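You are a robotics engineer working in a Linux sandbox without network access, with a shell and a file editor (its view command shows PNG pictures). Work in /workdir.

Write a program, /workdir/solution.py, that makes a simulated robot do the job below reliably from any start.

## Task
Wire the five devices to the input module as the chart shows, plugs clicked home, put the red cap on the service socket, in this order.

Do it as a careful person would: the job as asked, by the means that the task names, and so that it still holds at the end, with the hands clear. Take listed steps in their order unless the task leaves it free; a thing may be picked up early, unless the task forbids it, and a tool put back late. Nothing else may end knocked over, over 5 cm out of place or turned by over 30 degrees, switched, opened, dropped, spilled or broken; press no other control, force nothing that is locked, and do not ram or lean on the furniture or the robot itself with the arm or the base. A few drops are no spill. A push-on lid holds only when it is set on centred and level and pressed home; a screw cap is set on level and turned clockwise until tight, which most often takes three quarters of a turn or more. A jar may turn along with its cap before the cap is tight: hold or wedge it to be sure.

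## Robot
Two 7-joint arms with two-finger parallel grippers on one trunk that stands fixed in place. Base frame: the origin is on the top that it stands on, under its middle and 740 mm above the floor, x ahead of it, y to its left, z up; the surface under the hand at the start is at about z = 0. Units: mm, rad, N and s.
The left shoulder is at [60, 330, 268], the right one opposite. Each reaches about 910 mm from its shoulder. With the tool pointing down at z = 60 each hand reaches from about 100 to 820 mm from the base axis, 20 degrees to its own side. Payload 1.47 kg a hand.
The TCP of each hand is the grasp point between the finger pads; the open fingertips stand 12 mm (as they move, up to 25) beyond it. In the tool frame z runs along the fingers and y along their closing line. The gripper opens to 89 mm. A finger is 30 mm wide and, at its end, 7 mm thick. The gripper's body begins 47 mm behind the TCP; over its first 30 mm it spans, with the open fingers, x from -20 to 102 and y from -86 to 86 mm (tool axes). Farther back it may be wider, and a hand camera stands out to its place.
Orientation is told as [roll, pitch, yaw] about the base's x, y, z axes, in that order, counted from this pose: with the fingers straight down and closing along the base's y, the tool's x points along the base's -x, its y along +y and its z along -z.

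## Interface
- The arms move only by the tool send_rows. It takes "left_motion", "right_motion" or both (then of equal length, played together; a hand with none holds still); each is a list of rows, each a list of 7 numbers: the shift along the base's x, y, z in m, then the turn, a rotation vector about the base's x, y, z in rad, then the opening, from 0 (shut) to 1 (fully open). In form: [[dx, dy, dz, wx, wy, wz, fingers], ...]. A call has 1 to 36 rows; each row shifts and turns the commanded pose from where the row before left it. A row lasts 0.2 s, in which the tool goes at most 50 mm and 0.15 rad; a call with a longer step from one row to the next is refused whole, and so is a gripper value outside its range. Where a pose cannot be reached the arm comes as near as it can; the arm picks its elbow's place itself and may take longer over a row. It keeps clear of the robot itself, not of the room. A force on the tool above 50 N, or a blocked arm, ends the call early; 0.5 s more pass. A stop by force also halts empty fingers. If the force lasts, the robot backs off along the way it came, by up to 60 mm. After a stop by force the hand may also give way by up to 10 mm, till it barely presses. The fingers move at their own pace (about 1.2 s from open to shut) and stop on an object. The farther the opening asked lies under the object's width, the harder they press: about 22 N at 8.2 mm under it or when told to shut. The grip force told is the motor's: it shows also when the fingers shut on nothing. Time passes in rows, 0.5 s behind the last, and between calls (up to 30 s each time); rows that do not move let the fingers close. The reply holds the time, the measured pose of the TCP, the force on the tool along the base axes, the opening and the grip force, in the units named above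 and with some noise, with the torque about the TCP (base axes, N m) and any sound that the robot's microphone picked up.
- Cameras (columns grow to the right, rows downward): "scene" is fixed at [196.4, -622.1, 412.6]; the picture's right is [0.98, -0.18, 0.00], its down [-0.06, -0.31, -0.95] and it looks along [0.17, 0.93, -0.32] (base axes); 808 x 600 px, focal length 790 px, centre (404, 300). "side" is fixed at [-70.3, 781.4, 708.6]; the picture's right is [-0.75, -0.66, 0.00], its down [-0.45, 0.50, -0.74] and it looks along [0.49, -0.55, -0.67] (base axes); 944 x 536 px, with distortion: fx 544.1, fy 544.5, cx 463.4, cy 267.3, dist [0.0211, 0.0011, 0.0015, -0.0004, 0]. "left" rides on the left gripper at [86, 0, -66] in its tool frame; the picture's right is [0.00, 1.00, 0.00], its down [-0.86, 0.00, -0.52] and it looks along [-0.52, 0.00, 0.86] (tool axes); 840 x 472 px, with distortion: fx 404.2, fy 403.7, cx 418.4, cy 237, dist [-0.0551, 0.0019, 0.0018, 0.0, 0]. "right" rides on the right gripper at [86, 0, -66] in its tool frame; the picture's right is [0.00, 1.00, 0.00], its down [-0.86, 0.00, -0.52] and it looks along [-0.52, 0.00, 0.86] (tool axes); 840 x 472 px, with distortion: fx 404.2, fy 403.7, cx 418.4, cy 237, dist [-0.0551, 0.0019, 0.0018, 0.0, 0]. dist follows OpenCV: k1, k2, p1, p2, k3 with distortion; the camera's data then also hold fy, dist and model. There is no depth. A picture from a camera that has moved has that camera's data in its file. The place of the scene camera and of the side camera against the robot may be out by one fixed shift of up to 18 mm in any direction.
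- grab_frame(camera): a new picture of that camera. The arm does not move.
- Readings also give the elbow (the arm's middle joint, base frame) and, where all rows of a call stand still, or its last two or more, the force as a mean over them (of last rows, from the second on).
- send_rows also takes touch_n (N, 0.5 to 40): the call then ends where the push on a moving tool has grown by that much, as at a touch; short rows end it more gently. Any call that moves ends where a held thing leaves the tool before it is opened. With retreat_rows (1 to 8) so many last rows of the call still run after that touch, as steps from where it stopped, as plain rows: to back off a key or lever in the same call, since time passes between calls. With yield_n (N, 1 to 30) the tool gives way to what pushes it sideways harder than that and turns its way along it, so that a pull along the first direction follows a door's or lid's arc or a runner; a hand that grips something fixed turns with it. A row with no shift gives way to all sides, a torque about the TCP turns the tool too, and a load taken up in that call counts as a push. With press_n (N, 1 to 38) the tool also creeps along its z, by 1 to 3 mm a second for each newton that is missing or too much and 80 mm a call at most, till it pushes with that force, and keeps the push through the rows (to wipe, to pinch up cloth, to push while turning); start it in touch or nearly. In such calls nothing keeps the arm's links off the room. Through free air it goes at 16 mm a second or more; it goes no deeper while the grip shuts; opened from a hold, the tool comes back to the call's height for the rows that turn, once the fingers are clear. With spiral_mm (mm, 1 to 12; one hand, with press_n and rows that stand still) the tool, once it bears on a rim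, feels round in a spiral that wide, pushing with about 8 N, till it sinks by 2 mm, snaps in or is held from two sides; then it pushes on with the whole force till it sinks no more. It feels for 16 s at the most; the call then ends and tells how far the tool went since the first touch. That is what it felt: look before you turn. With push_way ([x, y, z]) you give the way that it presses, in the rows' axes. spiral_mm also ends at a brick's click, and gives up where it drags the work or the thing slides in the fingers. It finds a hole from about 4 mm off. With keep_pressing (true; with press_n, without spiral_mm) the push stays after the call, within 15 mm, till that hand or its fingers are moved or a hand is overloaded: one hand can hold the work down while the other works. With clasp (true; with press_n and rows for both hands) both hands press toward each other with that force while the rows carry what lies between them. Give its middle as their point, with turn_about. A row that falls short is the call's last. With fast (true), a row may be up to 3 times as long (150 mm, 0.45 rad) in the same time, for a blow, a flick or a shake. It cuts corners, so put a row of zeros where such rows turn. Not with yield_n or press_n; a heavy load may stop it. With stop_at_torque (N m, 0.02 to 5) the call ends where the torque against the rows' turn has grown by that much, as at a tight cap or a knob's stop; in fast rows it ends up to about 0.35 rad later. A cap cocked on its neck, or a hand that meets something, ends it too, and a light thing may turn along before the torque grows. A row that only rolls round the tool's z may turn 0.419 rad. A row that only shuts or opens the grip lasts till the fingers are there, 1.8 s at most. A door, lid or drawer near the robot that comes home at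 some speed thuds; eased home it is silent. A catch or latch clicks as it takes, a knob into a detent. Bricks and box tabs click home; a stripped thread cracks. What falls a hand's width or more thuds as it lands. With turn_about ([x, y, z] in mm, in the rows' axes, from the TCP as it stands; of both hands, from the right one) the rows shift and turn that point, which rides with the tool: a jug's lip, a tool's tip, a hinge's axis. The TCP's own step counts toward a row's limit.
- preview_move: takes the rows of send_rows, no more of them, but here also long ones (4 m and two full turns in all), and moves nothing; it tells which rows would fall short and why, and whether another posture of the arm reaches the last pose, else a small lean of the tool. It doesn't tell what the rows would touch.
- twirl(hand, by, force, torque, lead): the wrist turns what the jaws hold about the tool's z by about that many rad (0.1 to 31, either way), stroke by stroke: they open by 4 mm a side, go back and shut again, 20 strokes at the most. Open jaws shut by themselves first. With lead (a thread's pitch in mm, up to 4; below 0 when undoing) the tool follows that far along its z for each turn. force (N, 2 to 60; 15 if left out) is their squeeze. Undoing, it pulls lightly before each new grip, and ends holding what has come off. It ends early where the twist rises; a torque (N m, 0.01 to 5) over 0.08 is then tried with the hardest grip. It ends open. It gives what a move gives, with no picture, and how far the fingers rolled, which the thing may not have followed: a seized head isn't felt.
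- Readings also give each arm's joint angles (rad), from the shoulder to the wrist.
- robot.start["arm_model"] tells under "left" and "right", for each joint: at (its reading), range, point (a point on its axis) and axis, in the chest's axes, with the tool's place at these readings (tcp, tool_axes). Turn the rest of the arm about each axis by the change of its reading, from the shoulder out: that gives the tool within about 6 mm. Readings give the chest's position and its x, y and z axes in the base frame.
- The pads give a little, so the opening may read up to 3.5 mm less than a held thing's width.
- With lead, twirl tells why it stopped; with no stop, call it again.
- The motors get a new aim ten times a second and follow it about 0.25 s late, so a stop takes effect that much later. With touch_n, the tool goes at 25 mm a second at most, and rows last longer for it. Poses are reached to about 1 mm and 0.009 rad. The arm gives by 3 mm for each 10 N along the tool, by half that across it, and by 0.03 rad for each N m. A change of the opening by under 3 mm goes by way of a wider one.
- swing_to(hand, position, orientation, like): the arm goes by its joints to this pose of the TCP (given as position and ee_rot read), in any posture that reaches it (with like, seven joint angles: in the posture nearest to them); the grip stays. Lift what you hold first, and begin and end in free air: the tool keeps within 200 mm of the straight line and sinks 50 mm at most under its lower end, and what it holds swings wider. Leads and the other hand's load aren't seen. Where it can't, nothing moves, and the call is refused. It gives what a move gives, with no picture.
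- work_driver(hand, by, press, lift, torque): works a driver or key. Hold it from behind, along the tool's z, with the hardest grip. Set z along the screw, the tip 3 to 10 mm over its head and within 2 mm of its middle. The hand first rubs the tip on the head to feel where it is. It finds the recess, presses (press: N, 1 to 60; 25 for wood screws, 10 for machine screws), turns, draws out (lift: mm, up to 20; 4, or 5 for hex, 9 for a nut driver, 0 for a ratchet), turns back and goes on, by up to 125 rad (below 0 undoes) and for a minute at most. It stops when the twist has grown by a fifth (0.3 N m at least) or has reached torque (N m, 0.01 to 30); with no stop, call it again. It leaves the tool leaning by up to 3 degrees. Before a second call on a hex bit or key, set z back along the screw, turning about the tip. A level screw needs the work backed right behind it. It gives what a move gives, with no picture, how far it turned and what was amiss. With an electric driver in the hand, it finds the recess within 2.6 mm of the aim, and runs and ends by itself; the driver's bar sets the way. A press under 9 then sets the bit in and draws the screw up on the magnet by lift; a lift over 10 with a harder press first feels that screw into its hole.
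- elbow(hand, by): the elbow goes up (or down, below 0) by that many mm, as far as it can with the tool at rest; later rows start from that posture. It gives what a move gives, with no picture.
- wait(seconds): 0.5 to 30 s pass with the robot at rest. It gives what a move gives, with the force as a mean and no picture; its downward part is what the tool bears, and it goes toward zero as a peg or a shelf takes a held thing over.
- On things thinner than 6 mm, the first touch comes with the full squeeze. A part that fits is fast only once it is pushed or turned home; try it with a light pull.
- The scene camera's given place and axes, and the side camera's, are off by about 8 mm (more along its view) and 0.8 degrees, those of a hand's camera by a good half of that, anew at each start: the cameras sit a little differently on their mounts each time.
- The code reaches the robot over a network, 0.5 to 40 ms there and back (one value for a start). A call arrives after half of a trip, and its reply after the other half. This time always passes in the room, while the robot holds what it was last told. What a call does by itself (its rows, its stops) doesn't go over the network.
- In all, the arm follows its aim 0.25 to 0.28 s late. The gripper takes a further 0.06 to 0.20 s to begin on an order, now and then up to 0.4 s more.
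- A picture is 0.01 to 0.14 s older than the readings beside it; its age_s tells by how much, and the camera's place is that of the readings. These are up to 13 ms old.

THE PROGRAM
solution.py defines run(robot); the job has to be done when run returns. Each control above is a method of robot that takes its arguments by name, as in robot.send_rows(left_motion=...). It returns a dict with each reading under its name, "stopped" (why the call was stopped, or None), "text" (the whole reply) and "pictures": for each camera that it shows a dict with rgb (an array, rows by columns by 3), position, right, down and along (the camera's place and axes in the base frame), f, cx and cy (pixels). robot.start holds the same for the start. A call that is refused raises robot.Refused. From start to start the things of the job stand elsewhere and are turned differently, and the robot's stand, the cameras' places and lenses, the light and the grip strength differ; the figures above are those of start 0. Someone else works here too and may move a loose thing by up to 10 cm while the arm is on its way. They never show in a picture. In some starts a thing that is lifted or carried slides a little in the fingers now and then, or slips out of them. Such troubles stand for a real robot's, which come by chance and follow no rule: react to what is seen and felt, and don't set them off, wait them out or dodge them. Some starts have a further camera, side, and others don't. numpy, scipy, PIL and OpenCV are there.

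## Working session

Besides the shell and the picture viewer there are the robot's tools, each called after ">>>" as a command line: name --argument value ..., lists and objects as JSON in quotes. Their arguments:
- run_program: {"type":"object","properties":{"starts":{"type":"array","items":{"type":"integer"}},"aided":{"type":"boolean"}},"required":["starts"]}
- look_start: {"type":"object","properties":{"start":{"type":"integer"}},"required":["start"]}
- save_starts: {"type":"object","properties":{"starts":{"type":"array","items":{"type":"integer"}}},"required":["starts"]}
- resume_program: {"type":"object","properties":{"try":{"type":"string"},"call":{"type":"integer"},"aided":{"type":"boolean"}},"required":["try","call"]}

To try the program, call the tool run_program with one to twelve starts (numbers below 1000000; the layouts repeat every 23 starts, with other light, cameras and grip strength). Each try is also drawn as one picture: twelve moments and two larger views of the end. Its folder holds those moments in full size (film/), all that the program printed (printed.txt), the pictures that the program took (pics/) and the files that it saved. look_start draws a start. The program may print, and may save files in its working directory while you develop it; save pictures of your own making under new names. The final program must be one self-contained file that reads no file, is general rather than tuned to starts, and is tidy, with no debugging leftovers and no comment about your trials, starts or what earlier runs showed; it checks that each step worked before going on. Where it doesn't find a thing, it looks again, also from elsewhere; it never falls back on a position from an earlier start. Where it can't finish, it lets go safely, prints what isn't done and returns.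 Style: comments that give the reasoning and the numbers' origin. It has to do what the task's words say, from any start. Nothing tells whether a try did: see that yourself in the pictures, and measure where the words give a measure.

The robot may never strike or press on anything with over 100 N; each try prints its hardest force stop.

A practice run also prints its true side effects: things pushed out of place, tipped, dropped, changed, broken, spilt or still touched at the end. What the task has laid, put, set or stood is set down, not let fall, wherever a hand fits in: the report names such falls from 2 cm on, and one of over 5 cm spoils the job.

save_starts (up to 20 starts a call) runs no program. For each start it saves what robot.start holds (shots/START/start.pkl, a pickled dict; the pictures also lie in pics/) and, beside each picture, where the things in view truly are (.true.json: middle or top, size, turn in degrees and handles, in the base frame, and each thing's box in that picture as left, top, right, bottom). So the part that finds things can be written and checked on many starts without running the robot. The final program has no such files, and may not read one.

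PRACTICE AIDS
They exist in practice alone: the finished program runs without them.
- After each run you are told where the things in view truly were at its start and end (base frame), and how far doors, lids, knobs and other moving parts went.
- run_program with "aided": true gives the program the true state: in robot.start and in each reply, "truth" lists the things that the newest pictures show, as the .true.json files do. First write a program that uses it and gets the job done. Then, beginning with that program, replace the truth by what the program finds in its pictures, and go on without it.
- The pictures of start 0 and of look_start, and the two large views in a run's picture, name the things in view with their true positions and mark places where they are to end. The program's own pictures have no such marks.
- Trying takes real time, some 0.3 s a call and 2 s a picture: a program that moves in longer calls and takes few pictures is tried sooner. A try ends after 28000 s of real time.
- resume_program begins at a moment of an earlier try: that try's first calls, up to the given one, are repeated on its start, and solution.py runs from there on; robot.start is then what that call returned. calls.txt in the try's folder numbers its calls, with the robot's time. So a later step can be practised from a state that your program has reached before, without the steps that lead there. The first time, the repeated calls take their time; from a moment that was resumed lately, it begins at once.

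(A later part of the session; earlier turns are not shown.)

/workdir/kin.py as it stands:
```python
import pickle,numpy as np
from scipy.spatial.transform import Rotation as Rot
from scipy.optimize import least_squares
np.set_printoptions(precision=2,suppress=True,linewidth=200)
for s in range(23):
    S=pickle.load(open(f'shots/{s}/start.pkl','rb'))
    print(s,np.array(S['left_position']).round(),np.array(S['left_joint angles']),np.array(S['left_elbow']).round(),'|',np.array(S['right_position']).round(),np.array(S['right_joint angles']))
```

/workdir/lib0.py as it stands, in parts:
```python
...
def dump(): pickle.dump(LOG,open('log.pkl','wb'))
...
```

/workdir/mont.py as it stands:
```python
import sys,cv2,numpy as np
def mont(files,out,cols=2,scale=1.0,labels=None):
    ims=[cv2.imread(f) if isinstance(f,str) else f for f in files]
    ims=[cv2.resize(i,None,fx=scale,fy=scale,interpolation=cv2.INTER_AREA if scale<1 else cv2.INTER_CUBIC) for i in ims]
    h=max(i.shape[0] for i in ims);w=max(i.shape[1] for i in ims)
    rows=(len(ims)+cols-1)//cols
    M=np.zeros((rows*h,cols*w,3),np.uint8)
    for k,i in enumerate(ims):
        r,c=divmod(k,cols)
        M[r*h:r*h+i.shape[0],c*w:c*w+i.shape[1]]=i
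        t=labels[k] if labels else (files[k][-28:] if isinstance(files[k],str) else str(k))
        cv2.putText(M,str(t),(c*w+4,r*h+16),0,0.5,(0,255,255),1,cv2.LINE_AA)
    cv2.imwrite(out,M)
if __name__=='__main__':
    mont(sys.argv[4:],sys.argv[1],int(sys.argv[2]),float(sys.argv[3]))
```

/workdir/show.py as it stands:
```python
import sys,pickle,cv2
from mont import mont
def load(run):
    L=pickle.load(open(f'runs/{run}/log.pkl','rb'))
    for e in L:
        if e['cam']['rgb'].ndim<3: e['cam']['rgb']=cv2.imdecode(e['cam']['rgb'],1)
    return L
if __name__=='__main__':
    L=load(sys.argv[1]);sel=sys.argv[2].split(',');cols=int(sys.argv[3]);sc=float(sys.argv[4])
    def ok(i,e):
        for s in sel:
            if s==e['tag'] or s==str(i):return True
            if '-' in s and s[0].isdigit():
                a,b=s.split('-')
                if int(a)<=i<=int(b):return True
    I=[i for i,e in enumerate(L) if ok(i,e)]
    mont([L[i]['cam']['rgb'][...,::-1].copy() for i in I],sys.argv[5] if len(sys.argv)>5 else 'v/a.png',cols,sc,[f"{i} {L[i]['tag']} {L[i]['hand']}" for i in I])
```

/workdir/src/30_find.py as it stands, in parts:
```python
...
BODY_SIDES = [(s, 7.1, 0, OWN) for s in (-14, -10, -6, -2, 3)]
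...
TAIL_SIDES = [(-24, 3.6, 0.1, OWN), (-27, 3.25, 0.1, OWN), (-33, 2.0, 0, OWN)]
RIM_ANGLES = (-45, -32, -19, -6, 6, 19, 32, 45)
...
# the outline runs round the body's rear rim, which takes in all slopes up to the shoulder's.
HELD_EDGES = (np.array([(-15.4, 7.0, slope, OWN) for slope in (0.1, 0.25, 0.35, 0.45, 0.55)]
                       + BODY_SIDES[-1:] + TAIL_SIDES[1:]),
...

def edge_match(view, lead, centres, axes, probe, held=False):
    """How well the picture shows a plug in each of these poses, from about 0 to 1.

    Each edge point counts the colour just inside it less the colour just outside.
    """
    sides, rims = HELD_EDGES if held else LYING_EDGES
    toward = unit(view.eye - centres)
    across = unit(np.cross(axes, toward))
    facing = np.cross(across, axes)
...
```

```bash
cd /workdir && python3 - <<'EOF'
s=open('src/30_find.py').read()
a=s.index('HELD_EDGES = ');b=s.index('def edge_match')
s=s[:a]+'''HELD_EDGES = (np.array([(-16.5, 7.0, slope, OWN) for slope in (0.1, 0.3, 0.42, 0.55)]
                       + [(TAIL, 3.2, slope, OWN) for slope in (0.3, 0.45, 0.55)]
                       + [BODY_SIDES[-1], TAIL_SIDES[0], (-35, 2.1, 0, OWN)]),
              np.array([(5.8, BODY_R, angle, DIM) for angle in RIM_ANGLES]))


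'''+s[b:]
open('src/30_find.py','w').write(s)
EOF
python3 t_plug2.py 006_start1 006_start10 006_start17 2>&1 | grep exp | sed 's/\[.*|//'
```

```text
1  11 black   exp [0.4 0.1 0.3] -1.8 fit [ 1.4  0.2 -0. ] -0.0 (0) s0.81
1  17 black   exp [-0.6  0.6  1. ] -0.2 fit [-0.2  0.2  1.3] 1.5 (0) s0.80
1  23 purple  exp [ 0.9 -0.2 -0.3] 0.7 fit [1.4 0.4 0.1] 1.5 (0) s0.93
1  29 orange  exp [0.7 0.2 0.8] -0.4 fit [ 0.7 -0.1  1.1] 0.4 (0) s0.94
1  35 yellow  exp [ 0.5 -0.4  0.2] -0.1 fit [ 0.9 -0.1  0.7] 0.6 (0) s0.94
1  41 blue    exp [-1.2  0.7  1. ] -0.2 fit [-0.3  0.5  1.2] 1.1 (0) s0.92
1  47 orange  exp [-5.2  1.1  0.9] -0.8 fit [-0.6  0.3  1.4] 1.3 (1) s0.90
1  57 yellow  exp [0.1 0.4 0.3] -0.2 fit [-0.1  0.2  0.5] -0.2 (0) s0.90
1  65 blue    exp [-2.7  2.3 -3.8] -6.5 fit [0.8 1.6 1.2] 3.0 (7) s0.95
1  71 blue    exp [-1.4 -1.6  0.2] -0.8 fit [-5.8 -1.5  3.5] -0.6 (-14) s0.75
1  77 blue    exp [-2.1 -3.5 -0.4] -5.3 fit [11.5  0.4  3.5] 18.7 (-11) s0.79
10 11 orange  exp [0.2 1.  0.8] 0.3 fit [0.1 0.9 1.3] 0.9 (0) s0.96
10 17 purple  exp [0.7 0.2 0.9] 0.8 fit [0.5 0.8 1.3] 0.8 (0) s0.94
10 23 purple  exp [-0.   0.2  0.4] 0.2 fit [0.3 0.  1.1] 0.6 (0) s0.95
10 29 yellow  exp [0.4 0.7 1.2] 0.4 fit [0.4 1.  1.4] 0.6 (0) s0.93
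10 35 blue    exp [-0.  -0.3  1.2] 1.2 fit [ 0.5 -1.2  1.1] 1.2 (-1) s0.94
10 41 black   exp [ 0.7 -0.5 -0.1] -0.2 fit [ 0.6 -1.7  0. ] 0.1 (0) s0.80
10 51 orange  exp [ 1.2  0.4 -3.2] -3.5 fit [ 1.2 -0.2  0.3] 0.0 (4) s0.89
10 57 black   exp [ 0.8 -0.3  0. ] -0.1 fit [ 1.3 -2.   0.1] 0.6 (0) s0.76
10 63 blue    exp [ 1.5 -0.6  0.7] 1.1 fit [ 1.7 -0.9  0.7] 1.1 (-1) s0.95
17 11 yellow  exp [-1.4 -0.1  0.1] -0.4 fit [ 0.8 -2.   0.8] 1.4 (0) s0.88
17 11 yellow  exp [-244.9   83.8   -1.6] -0.9 fit [-245.    83.9   -4.1] -5.9 (1) s0.00
17 23 blue    exp [-0.  -0.4  0.8] 0.6 fit [ 0.7 -0.9  0.4] 0.6 (0) s0.93
17 29 blue    exp [-0.7 -0.1  0.9] -0.1 fit [ 0.3 -1.   0.9] 0.5 (0) s0.94
17 35 blue    exp [ 0.1 -1.   0.1] 0.0 fit [ 0.8 -1.4  0.3] 1.1 (0) s0.93
17 35 blue    exp [-15.   -1.2   0.4] -0.0 fit [ 1. -1.  1.] 2.2 (0) s0.95
17 47 blue    exp [-1.  -0.7  0.3] -0.4 fit [ 0.5 -1.5  0.4] 1.7 (0) s0.94
```

```bash
cd /workdir && grep -n -i -m12 -A2 "preview\|short\|posture\|reach" runs/00[345]_start1/printed.txt | cut -c1-330 | head -30; grep -h -o "\['[^]]*\]" runs/006*/printed.txt | sed 's/[0-9.]\+/N/g' | sort | uniq -c | sort -rn | cut -c1-400 | head; grep -h "stopped\|touch\|Stop" runs/006_start1/printed.txt | head -5 | cut -c1-300; python3 kin.py | cut -c1-200 | head -8
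```

```text
runs/004_start1/printed.txt:40:     ['right hand out of reach, approached as far as the arm can: row 16 (row 16: joint 2, 7 at its end (1 is at the shoulder); short by 6.0 mm and 0.122 rad)']
runs/004_start1/printed.txt-41-      err [-1.8 -5.1 -0.3] [-0.06   0.063 -0.095]
runs/004_start1/printed.txt-42-pic 10 right [328.2 -55.1 229.7] 2.3s
--
runs/004_start1/printed.txt:44:     ['right hand out of reach, approached as far as the arm can: row 1 (row 1: joint 2, 7 at its end (1 is at the shoulder); short by 1.0 mm and 0.07 rad)']
runs/004_start1/printed.txt-45-      err [-1.9 -4.6  0.6] [-0.307  0.08  -0.087]
runs/004_start1/printed.txt-46-pic 11 right [328.1 -54.6 230.6] 1.4s
     17 ['heard: snap']
      9 ['stops so far: N, the hardest at N N']
      3 ['heard: thud']
      2 ['stops so far: N, the hardest at N N', 'stopped in row N (right hand): the force on the tool passed its limit at N N (the readings are from after the stop); the commanded pose is now the measured one']
      2 ['stops so far: N, the hardest at N N', "stopped in row N (right hand): the force on the tool changed by as much as was asked; the commanded pose now lies on the row's line, as far along as the tool got"]
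      2 ['stopped in row N (left hand): the held thing left the tool; the commanded pose is now the measured one']
      2 ['right hand out of reach, approached as far as the arm can: row N (row N: the arm would meet the other arm; short by N mm and N rad)']
      2 ['heard: snap', "stopped in row N (right hand): the force on the tool changed by as much as was asked; the commanded pose now lies on the row's line, as far along as the tool got"]
      1 ['right hand out of reach, approached as far as the arm can: row N (row N: joint N, N at its end (N is at the shoulder); short by N mm and N rad)']
      1 ['heard: pop', "stopped in row N (right hand): the force on the tool changed by as much as was asked; the commanded pose now lies on the row's line, as far along as the tool got"]
  r 68.6 [ 407.5 -170.2   64.2] e [-7.4 -0.7 -1.3] f [-1.6 -0.3 -0.1] o 15.3 stopped in row 7 (right hand): the force on the tool changed by as much as was asked; the commanded pose now lies on the row's line, as far along as the tool got ['heard: snap', "stopped in row 7 (right hand): the force on 
  r 167.8 [405.1 -89.8  63.7] e [-9.6 -0.1 -1.9] f [ 1.3  0.2 -2.6] o 15.2 stopped in row 7 (right hand): the force on the tool changed by as much as was asked; the commanded pose now lies on the row's line, as far along as the tool got ['heard: snap', "stopped in row 7 (right hand): the force on th
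  l 184.2 [336.  188.2  41.7] e [ 3.3 -2.5 14.6] f [-0.4  0.5  3.1] o 28.0 stopped in row 4 (left hand): the force on the tool changed by as much as was asked; the commanded pose now lies on the row's line, as far along as the tool got ["stopped in row 4 (left hand): the force on the tool changed by
  l 190.7 [335.4 189.9  55.9] e [ -38.9 -107.   -24.2] f [0. 0. 0.] o 0.2 stopped in row 3 (left hand): the held thing left the tool; the commanded pose is now the measured one ['stopped in row 3 (left hand): the held thing left the tool; the commanded pose is now the measured one']
  r 227.7 [ 354.8 -148.1   31.1] e [ 2.5 -0.4  4. ] f [0.8 0.8 4. ] o 27.9 stopped in row 3 (right hand): the force on the tool changed by as much as was asked; the commanded pose now lies on the row's line, as far along as the tool got ["stopped in row 3 (right hand): the force on the tool changed 
0 [374. 520. 331.] [-1.1  -0.43  0.45  2.12  0.18  1.42  2.42] [ 45. 249. 553.] | [492.   1. 349.] [ 0.36  0.26  0.36  1.39 -0.09  1.51 -2.43]
1 [412. 211. 316.] [ 1.46 -0.64 -0.85  2.13 -0.47  1.48 -2.37] [ 83. 480. 526.] | [381. -92. 297.] [ 0.85 -0.27 -0.19  2.12 -0.05  1.29 -2.46]
2 [333. 205. 381.] [ 1.11 -0.67 -0.43  2.11 -0.26  1.64 -2.4 ] [ 18. 467. 529.] | [ 375. -114.  382.] [ 0.97 -0.33 -0.29  1.92 -0.09  1.54 -2.45]
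3 [388. 253. 298.] [ 0.9  -0.58 -0.52  2.29 -0.28  1.38 -2.63] [  5. 443. 541.] | [384. -76. 375.] [ 0.73 -0.21 -0.05  1.84 -0.01  1.51 -2.47]
4 [388.  51. 331.] [ 0.58 -0.17  0.12  1.93  0.02  1.38 -2.46] [ 61. 325. 567.] | [ 378. -267.  331.] [ 1.27 -0.79 -0.71  2.2  -0.48  1.59 -2.43]
5 [415. 204. 323.] [ 1.48 -0.61 -0.85  2.09 -0.45  1.49 -2.38] [ 84. 473. 527.] | [382. -87. 340.] [ 0.8  -0.26 -0.13  1.99 -0.04  1.41 -2.46]
6 [408. 218. 328.] [ 1.46 -0.67 -0.83  2.1  -0.47  1.53 -2.37] [ 85. 488. 521.] | [380. -93. 362.] [ 0.81 -0.27 -0.15  1.93 -0.04  1.48 -2.47]
7 [387.  58. 314.] [ 0.58 -0.18  0.1   1.99  0.02  1.33 -2.46] [ 55. 329. 567.] | [ 331. -209.  352.] [ 1.07 -0.7  -0.43  2.22 -0.27  1.57 -2.41]
```

```bash
cd /workdir && grep -B6 -A4 "pop" runs/006*/printed.txt | cut -c1-170 | head -14
cat > solution.py <<'EOF'
import numpy as np,time,pickle
from scipy.spatial.transform import Rotation as Rot
np.set_printoptions(precision=2,suppress=True,linewidth=200)
IN=[1.1,-0.6,-0.45,2.1,-0.25,1.5,-2.4];OUT=[-0.9,-0.4,0.4,2.1,0.15,1.4,2.6]
def ori(tilt=0,yaw=0,roll=0):
    return (Rot.from_euler('z',yaw,degrees=True)*Rot.from_euler('x',roll,degrees=True)*Rot.from_euler('y',-tilt,degrees=True))
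def run(robot):
    res={}
    def swing(h,p,like):
        t=time.time()
        try:
            o=robot.swing_to(hand=h,position=p,orientation=[0,0,0],like=like)
            print(h,p,o['clock'],o['stopped'],o[h+'_position'],o[h+'_joint angles'],o[h+'_elbow'],[l for l in o['text'].split('\n') if not l.startswith(('left_','right_','clock','chest'))]);return o
        except robot.Refused as e:print('REF',h,p,e)
    swing('right',[280,-520,330],OUT);swing('left',[280,520,330],OUT)
    for h,sg in (('left',1),('right',-1)):
      for name,p0,like in (('in',[300,sg*200,330],IN),('out',[280,sg*520,330],OUT)):
        o=swing(h,p0,like)
        if o is None or (h=='right' and name=='out'):continue
        p=np.array(o[h+'_position']);R=Rot.from_euler('xyz',o[h+'_ee_rot'])
        first=True
        for x in ((250,380) if h=='left' else (380,)):
          for y in ((-200,-100,0,100,200,300,400,500,600) if name=='in' else (200,300,400,500,600)):
            line=''
            for yaw in (-90,-60,-40,-20,0,20,40,60,90):
                q=np.array([x,sg*y,170.]);Q=ori(8,sg*yaw)
                rows=[[*((q-p)/1000),0,0,0,.3],[0,0,0,*(Q*R.inv()).as_rotvec(),.3],[0,0,-.14,0,0,0,.3]]
                r=robot.preview_move(**{h+'_motion':[[float(v) for v in w] for w in rows]})
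                res[h,name,x,y,yaw]=r
                if first:print(r);first=False
                t=r['text'];line+=' '+('.' if 'short by' not in t else 'B' if 'body' in t else 'A' if 'other arm' in t else 'J')
            print(h,name,x,f'{y:5d}',line)
    pickle.dump(res,open('res.pkl','wb'))
EOF
```

```text
runs/006_start10/printed.txt-MOVED [373. -71.   8.]
runs/006_start10/printed.txt-  r 154.8 [368.6 -69.8 149.1] e [-1.2 -2.4 -4. ] f [ 0.7 -0.2 -0.5] o 28.1  
runs/006_start10/printed.txt-PLAN 50.6 (('orange', 1), ('black', 0), ('black', 1), ('blue', 0)) [373. -71.   8.] [ 0.8 -0.6  0. ]
runs/006_start10/printed.txt-  r 157.0 [363.  -71.5 170.3] e [ 0.  -0.5  0.3] f [ 0.4  0.1 -1.1] o 28.1  
runs/006_start10/printed.txt-PICK ('orange', 1) [373. -71.   8.] -34.0 90
runs/006_start10/printed.txt-  r 159.6 [367.7 -65.5  50.4] e [0.3 1.7 1.3] f [-1.6  0.1  6.3] o 28.4  
runs/006_start10/printed.txt:  r 161.3 [367.1 -68.1  30.5] e [-0.3 -0.9  3.4] f [-1.8 -0.5  2.6] o 27.8 stopped in row 3 (right hand): the force on the tool changed by as
runs/006_start10/printed.txt-  r 162.9 [367.3 -67.7  30.9] e [0.2 0.4 0.4] f [0.8 0.7 3.6] o 15.4  
runs/006_start10/printed.txt-  r 166.9 [ 374.3 -190.5   69.6] e [-0.5 -0.   0.3] f [ 0.9  0.6 -0.2] o 15.4  
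runs/006_start10/printed.txt-INHAND [-3.4 -0.4 23.3] exp [-3.4  0.5 23.8] 1.0 94
runs/006_start10/printed.txt-  r 168.4 [ 390.8 -190.9   68.7] e [-0.  -0.4 -0.6] f [0.  0.6 0.6] o 15.4  
```

>>> run_program --starts '[1]' --aided true

```text
start 1: the program ran to its end; ended at 38 s after 339 calls; force stops 0; side effects: none; picture: runs/007_start1/film.png
truly, at the start (base frame, mm): yellow lead middle [241.0, 303.0, 3.0]; yellow plug middle [337.0, 384.0, 8.0], turned -71.0 degrees; yellow plug middle [366.0, 301.0, 8.0], turned -71.0 degrees; orange lead middle [236.0, 200.0, 6.0]; orange plug middle [363.0, 212.0, 8.0], turned -98.0 degrees; orange plug middle [337.0, 139.0, 8.0], turned -107.0 degrees; purple lead middle [247.0, 193.0, 3.0]; purple plug middle [351.0, 253.0, 8.0], turned -81.0 degrees; purple plug middle [375.0, 167.0, 8.0], turned -86.0 degrees; black lead middle [201.0, 77.0, 3.0]; black plug middle [325.0, 59.0, 8.0], turned -117.0 degrees; black plug middle [283.0, -15.0, 8.0], turned -121.0 degrees; blue lead middle [242.0, -196.0, 3.0]; blue plug middle [358.0, -150.0, 8.0], turned -89.0 degrees; blue plug middle [360.0, -238.0, 8.0], turned -89.0 degrees; service socket middle [452.0, 100.0, 90.0], turned -90.0 degrees
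truly, at the end (base frame, mm): yellow lead middle [241.0, 303.0, 3.0]; yellow plug middle [337.0, 384.0, 8.0], turned -71.0 degrees; yellow plug middle [366.0, 301.0, 8.0], turned -71.0 degrees; orange lead middle [236.0, 200.0, 6.0]; orange plug middle [363.0, 212.0, 8.0], turned -98.0 degrees; orange plug middle [337.0, 139.0, 8.0], turned -107.0 degrees; purple lead middle [247.0, 193.0, 3.0]; purple plug middle [351.0, 253.0, 8.0], turned -81.0 degrees; purple plug middle [375.0, 167.0, 8.0], turned -86.0 degrees; black lead middle [201.0, 77.0, 3.0]; black plug middle [325.0, 59.0, 8.0], turned -117.0 degrees; black plug middle [283.0, -15.0, 8.0], turned -121.0 degrees; blue lead middle [242.0, -196.0, 3.0]; blue plug middle [358.0, -150.0, 8.0], turned -89.0 degrees; blue plug middle [360.0, -238.0, 8.0], turned -89.0 degrees; service socket middle [452.0, 100.0, 90.0], turned -90.0 degrees
 [366.0, 301.0, 8.0], 'size': [16.0, 16.0, 57.0], 'yaw': -71.0, 'tilt': 90, 'foot_top_z': [0.0, 16.0]}, {'name': 'orange lead', 'centre': [236.0, 200.0, 6.0], 'corners': [[312.0, 147.0, 9.0], [337.0, 215.0, 8.0], [179.0, 237.0, 6.0], [163.0, 190.0, 6.0]], 'top_z': 9.0}, {'name': 'orange plug', 'centre': [363.0, 212.0, 8.0], 'size': [16.0, 16.0, 57.0], 'yaw': -98.0, 'tilt': 90, 'foot_top_z': [-1.0, 16.0]}, {'name': 'orange plug', 'centre': [337.0, 139.0, 8.0], 'size': [16.0, 16.0, 57.0], 'yaw': -107.0, 'tilt': 89, 'foot_top_z': [-1.0, 18.0]}, {'name': 'purple lead', 'centre': [247.0, 193.0, 3.0], 'corners': [[187.0, 156.0, 2.0], [349.0, 165.0, 8.0], [325.0, 249.0, 8.0], [184.0, 215.0, 2.0]], 'top_z': 8.0}, {'name': 'purple plug', 'centre': [351.0, 253.0, 8.0], 'size': [16.0, 16.0, 57.0], 'yaw': -81.0, 'tilt': 90, 'foot_top_z': [0.0, 16.0]}, {'name': 'purple plug', 'centre':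 [375.0, 167.0, 8.0], 'size': [16.0, 16.0, 57.0], 'yaw': -86.0, 'tilt': 90, 'foot_top_z': [0.0, 16.0]}, {'name': 'black lead', 'centre': [201.0, 77.0, 3.0], 'corners': [[260.0, -1.0, 8.0], [302.0, 71.0, 8.0], [163.0, 133.0, 2.0], [131.0, 83.0, 2.0]], 'top_z': 8.0}, {'name': 'black plug', 'centre': [325.0, 59.0, 8.0], 'size': [16.0, 16.0, 57.0], 'yaw': -117.0, 'tilt': 90, 'foot_top_z': [0.0, 16.0]}, {'name': 'black plug', 'centre': [283.0, -15.0, 8.0], 'size': [16.0, 16.0, 57.0], 'yaw': -121.0, 'tilt': 90, 'foot_top_z': [0.0, 16.0]}, {'name': 'blue lead', 'centre': [242.0, -196.0, 3.0], 'corners': [[180.0, -224.0, 2.0], [333.0, -238.0, 8.0], [331.0, -151.0, 8.0], [177.0, -170.0, 2.0]], 'top_z': 8.0}, {'name': 'blue plug', 'centre': [358.0, -150.0, 8.0], 'size': [16.0, 16.0, 57.0], 'yaw': -89.0, 'tilt': 90, 'foot_top_z': [0.0, 16.0]}, {'name': 'blue plug', 'centre': [360.0, -238.0, 8.0], 'size': [16.0, 16.0, 57.0], 'yaw': -89.0, 'tilt': 90, 'foot_top_z': [0.0, 16.0]}, {'name': 'service socket', 'centre': [452.0, 100.0, 90.0], 'size': [12.0, 12.0, 10.0], 'yaw': -90.0, 'tilt': 0, 'foot_top_z': [85.0, 95.0]}], 'pictures': {}}
right in 380  -200  . . . . . . . . .
right in 380  -100  . . . . . . . . .
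right in 380     0  J . . . . . . . .
right in 380   100  J . . . . . . . .
right in 380   200  J . . . . . . . .
right in 380   300  J J . . . . . . .
right in 380   400  J J J . . . . . .
right in 380   500  J J J J . . . . .
right in 380   600  J J J J . . . . .
right [280, -520, 330] 37.7 None [279.8, -519.9, 330.3] [-0.937, -0.656, 0.155, 2.314, 0.096, 1.477, 2.321] [-14.2, -214.3, 532.1] []
```

```bash
cd /workdir && cut -c1-260 runs/007_start1/printed.txt | grep -v "^right in"; python3 - <<'EOF'
import pickle
R=pickle.load(open('/workdir/runs/007_start1/res.pkl','rb'))
seen=set()
import re
for k,r in R.items():
    t=re.sub(r'[\d.]+','N',r['text'])
    if t not in seen:
        seen.add(t);print(k,r['stopped'],list(r),r['text'][:420].replace('\n',' // '))
EOF
```

```text
right [280, -520, 330] 6.2 None [279.8, -519.9, 330.3] [-0.946, -0.656, 0.164, 2.314, 0.101, 1.478, 2.314] [-13.6, -216.4, 529.2] []
left [280, 520, 330] 12.1 None [280.0, 520.1, 329.5] [-0.946, -0.656, 0.162, 2.314, 0.099, 1.477, 2.32] [-15.4, 215.4, 535.1] []
left [300, 200, 330] 18.0 None [299.8, 199.8, 330.2] [1.047, -0.775, -0.358, 2.342, -0.25, 1.541, -2.349] [-9.8, 485.1, 513.3] []
{'stopped': None, 'text': 'every row is in reach', 'every row is in reach': '', 'truth': [{'name': 'yellow lead', 'centre': [241.0, 303.0, 3.0], 'corners': [[189.0, 256.0, 2.0], [341.0, 292.0, 8.0], [312.0, 375.0, 8.0], [176.0, 313.0, 2.0]], 'top_z': 8.0}, {'n
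left in 250  -200  . . . . . A A A A
left in 250  -100  . . . . . . . . .
left in 250     0  . . . . . . . . .
left in 250   100  . . . . . . . . .
left in 250   200  J . . . . . . . .
left in 250   300  J J J B J J B . .
left in 250   400  J J J J B J J B .
left in 250   500  J J J J . . . . .
left in 250   600  J J J J J . . . .
left in 380  -200  . . . . . . . . .
left in 380  -100  . . . . . . . . .
left in 380     0  J . . . . . . . .
left in 380   100  J . . . . . . . .
left in 380   200  J . . . . . . . .
left in 380   300  J J . . . . . . .
left in 380   400  J J J . . . . . .
left in 380   500  J J J J . . . . .
left in 380   600  J J J J . . . . .
left [280, 520, 330] 24.9 None [279.9, 520.4, 329.7] [-0.953, -0.654, 0.169, 2.313, 0.101, 1.478, 2.313] [-10.8, 216.2, 532.8] []
{'stopped': None, 'text': 'every row is in reach', 'every row is in reach': '', 'truth': [{'name': 'yellow lead', 'centre': [241.0, 303.0, 3.0], 'corners': [[189.0, 256.0, 2.0], [341.0, 292.0, 8.0], [312.0, 375.0, 8.0], [176.0, 313.0, 2.0]], 'top_z': 8.0}, {'n
left out 250   200  . B B B B B B B B
left out 250   300  B B B B B B B B B
left out 250   400  . . B B B B B B B
left out 250   500  . . . . . . . B B
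left out 250   600  . . . . . . . . .
left out 380   200  . . . . . B B B B
left out 380   300  . . . . . . B J J
left out 380   400  . . . . . . . J J
left out 380   500  . . . . . . . . J
left out 380   600  . . . . . . . . J
right [300, -200, 330] 31.3 None [299.6, -200.1, 330.1] [1.04, -0.777, -0.353, 2.346, -0.248, 1.539, -2.347] [-9.9, -484.6, 513.7] []
{'stopped': None, 'text': 'every row is in reach', 'every row is in reach': '', 'truth': [{'name': 'yellow lead', 'centre': [241.0, 303.0, 3.0], 'corners': [[189.0, 256.0, 2.0], [341.0, 292.0, 8.0], [312.0, 375.0, 8.0], [176.0, 313.0, 2.0]], 'top_z': 8.0}, {'n
right [280, -520, 330] 37.7 None [279.8, -519.9, 330.3] [-0.937, -0.656, 0.155, 2.314, 0.096, 1.477, 2.321] [-14.2, -214.3, 532.1] []
('left', 'in', 250, -200, -90) None ['stopped', 'text', 'every row is in reach', 'truth', 'pictures'] every row is in reach
('left', 'in', 250, -200, 20) None ['stopped', 'text', 'left hand would fall short', 'truth', 'pictures'] left hand would fall short: row 2 (row 2: the arm would meet the other arm; short by 0.0 mm and 0.192 rad; another posture of the arm reaches the last pose)
('left', 'in', 250, -200, 40) None ['stopped', 'text', 'left hand would fall short', 'truth', 'pictures'] left hand would fall short: row 2, 3 (row 2: the arm would meet the other arm; short by 1.0 mm and 0.559 rad; another posture of the arm reaches the last pose)
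('left', 'in', 250, 200, -90) None ['stopped', 'text', 'left hand would fall short', 'truth', 'pictures'] left hand would fall short: row 3 (row 3: joint 2, 7 at its end (1 is at the shoulder); short by 128.0 mm and 0.0 rad; another posture of the arm reaches the last pose)
('left', 'in', 250, 300, -90) None ['stopped', 'text', 'left hand would fall short', 'truth', 'pictures'] left hand would fall short: row 2, 3 (row 2: joint 2, 7 at its end (1 is at the shoulder); short by 1.0 mm and 0.401 rad; another posture of the arm reaches the last pose)
('left', 'in', 250, 300, -20) None ['stopped', 'text', 'left hand would fall short', 'truth', 'pictures'] left hand would fall short: row 3 (row 3: the arm would meet the robot's body; short by 67.0 mm and 0.0 rad; no clear posture reaches the last pose from here; it does with the tool turned by [-0.244, 0.087, -0.035] rad about the base axes)
('left', 'in', 250, 300, 0) None ['stopped', 'text', 'left hand would fall short', 'truth', 'pictures'] left hand would fall short: row 3 (row 3: joint 2, 4 at its end (1 is at the shoulder); short by 47.0 mm and 0.0 rad; no clear posture reaches the last pose from here; it does with the tool turned by [-0.192, 0.192, -0.017] rad about the base axes)
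('left', 'in', 250, 300, 40) None ['stopped', 'text', 'left hand would fall short', 'truth', 'pictures'] left hand would fall short: row 3 (row 3: the arm would meet the robot's body; short by 12.0 mm and 0.0 rad; another posture of the arm reaches the last pose)
('left', 'in', 250, 400, 20) None ['stopped', 'text', 'left hand would fall short', 'truth', 'pictures'] left hand would fall short: row 3 (row 3: joint 4 at its end (1 is at the shoulder); short by 24.0 mm and 0.0 rad; another posture of the arm reaches the last pose)
('left', 'out', 250, 200, 20) None ['stopped', 'text', 'left hand would fall short', 'truth', 'pictures'] left hand would fall short: row 2, 3 (row 2: the arm would meet the robot's body; short by 0.0 mm and 0.087 rad; another posture of the arm reaches the last pose)
('left', 'out', 250, 300, 0) None ['stopped', 'text', 'left hand would fall short', 'truth', 'pictures'] left hand would fall short: row 3 (row 3: the arm would meet the robot's body; short by 116.0 mm and 0.0 rad; no clear posture reaches the last pose from here; it does with the tool turned by [0.0, 0.262, 0.0] rad about the base axes)
('right', 'in', 380, 0, -90) None ['stopped', 'text', 'right hand would fall short', 'truth', 'pictures'] right hand would fall short: row 3 (row 3: joint 7 at its end (1 is at the shoulder); short by 89.0 mm and 0.0 rad; another posture of the arm reaches the last pose)
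('right', 'in', 380, 100, -90) None ['stopped', 'text', 'right hand would fall short', 'truth', 'pictures'] right hand would fall short: row 2, 3 (row 2: joint 2, 7 at its end (1 is at the shoulder); short by 2.0 mm and 0.052 rad; another posture of the arm reaches the last pose)
('right', 'in', 380, 300, -60) None ['stopped', 'text', 'right hand would fall short', 'truth', 'pictures'] right hand would fall short: row 3 (row 3: joint 2, 7 at its end (1 is at the shoulder); short by 128.0 mm and 0.0 rad; another posture of the arm reaches the last pose)
```

```bash
cd /workdir && python3 - <<'EOF'
from show import load
import numpy as np
L=load('006_start10')
for i in (46,49,50,51,52,53,54,55,56):
    print(i,L[i]['tag'],[(t['name'][:3],[int(x) for x in t['centre']],int(t['yaw']+90),t['tilt']) for t in L[i]['truth'] if 'plug' in t['name'] and t['name'][:3] in('bla','ora','pur','blu') and -200<t['centre'][1]<10])
import json,glob
P=[]
for s in range(23):
    T={}
    for f in glob.glob(f'shots/{s}/pics/*.true.json'):
        J=json.load(open(f));J=J if isinstance(J,list) else J.get('things',J)
        for t in J:
            if 'plug' in t['name'] or 'service' in t['name']:T[t['name'],tuple(t['centre'])]=t
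    Y=[k[1][1] for k in T if 'service' in k[0]]
    print(s,Y,' '.join(f"{k[0][:3]}({k[1][0]-430:.0f},{k[1][1]-Y[0]:.0f},{t['yaw']+90:.0f})" for k,t in sorted(T.items(),key=lambda q:-q[0][1][1]) if 'plug' in k[0]))
EOF
python3 show.py 006_start10 46-55 3 0.6
```

```text
46 over [('ora', [373, -76, 9], -38, 88), ('pur', [412, 0, 45], 0, 90), ('bla', [412, -50, 45], 0, 90), ('bla', [283, -189, 8], -45, 90)]
49 hover [('ora', [373, -71, 8], -34, 90), ('pur', [412, 0, 45], 0, 90), ('bla', [411, -50, 38], 0, 106), ('bla', [283, -189, 8], -46, 90)]
50 over [('ora', [373, -71, 8], -34, 90), ('pur', [412, 0, 45], 0, 90), ('bla', [409, -50, 43], 0, 94), ('bla', [283, -189, 8], -46, 90)]
51 hover [('ora', [372, -70, 8], -32, 90), ('pur', [412, 0, 45], 0, 90), ('bla', [409, -50, 37], -1, 109), ('bla', [283, -189, 8], -46, 90)]
52 grasp [('ora', [373, -71, 8], -33, 93), ('pur', [412, 0, 45], 0, 90), ('bla', [406, -53, 27], 10, 127), ('bla', [283, -189, 8], -46, 90)]
53 carried [('ora', [381, -191, 47], 1, 94), ('pur', [412, 0, 45], 0, 90)]
54 pre [('ora', [397, -191, 46], 1, 93), ('pur', [412, 0, 45], 0, 90)]
55 after [('ora', [412, -190, 44], 1, 92), ('pur', [412, 0, 45], 0, 90)]
56 over [('ora', [412, -190, 44], 1, 92), ('pur', [412, 0, 45], 0, 90)]
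0 [250.0] yel(-123,296,-16) yel(-148,211,-16) pur(-68,151,10) ora(-50,100,1) pur(-40,66,5) ora(-57,21,-3) bla(-158,-29,0) bla(-158,-116,0) blu(-58,-245,-15) blu(-81,-330,-15)
1 [100.0] yel(-93,284,19) yel(-64,201,19) pur(-79,153,9) ora(-67,112,-8) pur(-55,67,4) ora(-93,39,-17) bla(-105,-41,-27) bla(-147,-115,-31) blu(-72,-250,1) blu(-70,-338,1)
2 [100.0] yel(-48,325,-23) yel(-82,244,-23) pur(-59,140,-5) ora(-72,93,1) pur(-50,50,4) ora(-80,11,-6) bla(-132,-99,-6) bla(-141,-186,-6) blu(-121,-278,-22) blu(-153,-359,-21)
3 [100.0] yel(-67,302,7) yel(-56,214,7) pur(-78,165,-10) pur(-94,78,-10) ora(-88,14,23) ora(-54,-67,23) bla(-92,-121,9) bla(-79,-208,9) blu(-134,-261,-38) blu(-187,-331,-37)
4 [0.0] yel(-57,335,3) yel(-52,247,3) pur(-59,71,-1) ora(-84,19,-9) pur(-59,-18,-2) ora(-96,-70,-10) bla(-107,-116,-19) bla(-136,-199,-19) blu(-71,-268,-2) blu(-74,-356,-2)
5 [100.0] yel(-88,301,-25) yel(-125,222,-25) pur(-77,173,-10) pur(-93,86,-10) ora(-91,6,19) ora(-63,-78,19) bla(-66,-136,6) bla(-57,-224,6) blu(-148,-262,-1) blu(-149,-350,-1)
6 [100.0] yel(-107,315,26) yel(-68,236,26) pur(-52,62,-6) ora(-87,10,-3) pur(-61,-25,-6) ora(-103,-76,-6) bla(-92,-135,4) bla(-85,-222,4) blu(-92,-300,29) blu(-50,-377,29)
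7 [0.0] yel(-136,287,16) yel(-113,203,15) pur(-75,148,-18) pur(-102,64,-19) ora(-104,7,-6) ora(-113,-81,-6) bla(-110,-137,3) bla(-105,-224,3) blu(-84,-277,-3) blu(-88,-365,-3)
8 [250.0] yel(-114,309,32) yel(-68,234,32) pur(-61,142,7) pur(-51,54,7) ora(-81,13,0) bla(-69,-34,-10) ora(-71,-73,-5) bla(-120,-121,-3) blu(-167,-244,-27) blu(-207,-322,-27)
9 [100.0] yel(-54,331,-5) yel(-63,243,-5) pur(-91,175,-5) pur(-99,88,-5) ora(-49,25,1) ora(-48,-63,1) bla(-126,-110,-6) bla(-136,-197,-6) blu(-51,-308,-1) blu(-53,-398,6)
10 [0.0] yel(-170,205,6) pur(-50,188,-11) yel(-160,117,6) pur(-67,101,-11) ora(-117,17,15) ora(-93,-67,14) bla(-68,-125,-29) bla(-146,-188,-35) blu(-55,-253,2) blu(-51,-340,2)
11 [250.0] yel(-73,328,16) yel(-60,256,13) pur(-48,191,-26) pur(-71,110,-24) ora(-103,24,5) ora(-97,-62,2) bla(-61,-122,-26) bla(-99,-201,-26) blu(-128,-260,20) blu(-98,-343,20)
12 [0.0] yel(-156,184,8) pur(-61,138,4) yel(-143,97,8) pur(-54,50,5) ora(-96,8,18) ora(-69,-76,18) bla(-75,-123,16) bla(-51,-207,16) blu(-69,-267,4) blu(-62,-355,4)
13 [150.0] yel(-83,279,9) yel(-70,192,9) pur(-96,140,9) pur(-82,53,9) ora(-109,11,3) bla(-112,-35,3) ora(-104,-77,3) bla(-107,-122,4) blu(-96,-195,-3) blu(-100,-283,-3)
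14 [200.0] yel(-98,289,-29) yel(-141,212,-29) pur(-61,172,-10) pur(-77,86,-10) ora(-90,8,-13) ora(-110,-78,-13) bla(-112,-129,-15) bla(-135,-214,-15) blu(-95,-276,-32) blu(-142,-350,-32)
15 [100.0] yel(-191,193,30) pur(-70,166,10) yel(-147,117,29) pur(-55,79,10) ora(-55,8,-6) ora(-65,-80,-6) bla(-88,-122,-16) bla(-113,-207,-16) blu(-136,-269,-18) blu(-162,-352,-18)
16 [100.0] yel(-70,191,3) pur(-118,139,9) yel(-64,103,3) pur(-113,54,4) ora(-64,17,5) ora(-55,-70,5) bla(-103,-124,22) bla(-70,-205,22) blu(-114,-271,-17) blu(-142,-355,-20)
17 [250.0] yel(-92,192,12) pur(-48,149,3) yel(-41,115,13) pur(-69,59,4) ora(-57,9,-2) bla(-71,-25,-2) ora(-59,-79,-3) bla(-76,-105,-5) blu(-66,-178,-38) blu(-120,-247,-38)
18 [0.0] yel(-189,264,32) yel(-142,189,32) pur(-134,58,3) ora(-111,17,11) pur(-129,-29,4) ora(-95,-70,11) bla(-99,-114,-5) bla(-107,-202,-5) blu(-57,-257,6) blu(-48,-344,6)
19 [100.0] yel(-57,310,-21) yel(-90,228,-21) pur(-77,80,5) ora(-92,28,3) pur(-69,-8,5) ora(-90,-60,2) bla(-66,-117,-14) bla(-87,-203,-14) blu(-122,-269,-21) blu(-153,-351,-21)
20 [250.0] yel(-85,287,-14) yel(-106,201,-14) pur(-109,153,20) pur(-88,81,17) ora(-56,5,-16) ora(-87,-77,-20) bla(-61,-139,1) bla(-60,-227,1) blu(-137,-250,21) blu(-106,-332,21)
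21 [0.0] yel(-68,295,-14) yel(-90,209,-14) pur(-75,63,12) ora(-64,22,1) pur(-61,-25,12) ora(-64,-67,2) bla(-107,-124,-1) bla(-109,-212,-1) blu(-93,-289,27) blu(-53,-367,27)
22 [100.0] yel(-113,298,27) yel(-74,219,27) pur(-101,52,9) ora(-65,8,0) pur(-87,-35,9) ora(-65,-80,0) bla(-78,-117,4) bla(-72,-205,4) blu(-113,-247,5) blu(-105,-334,5)
```

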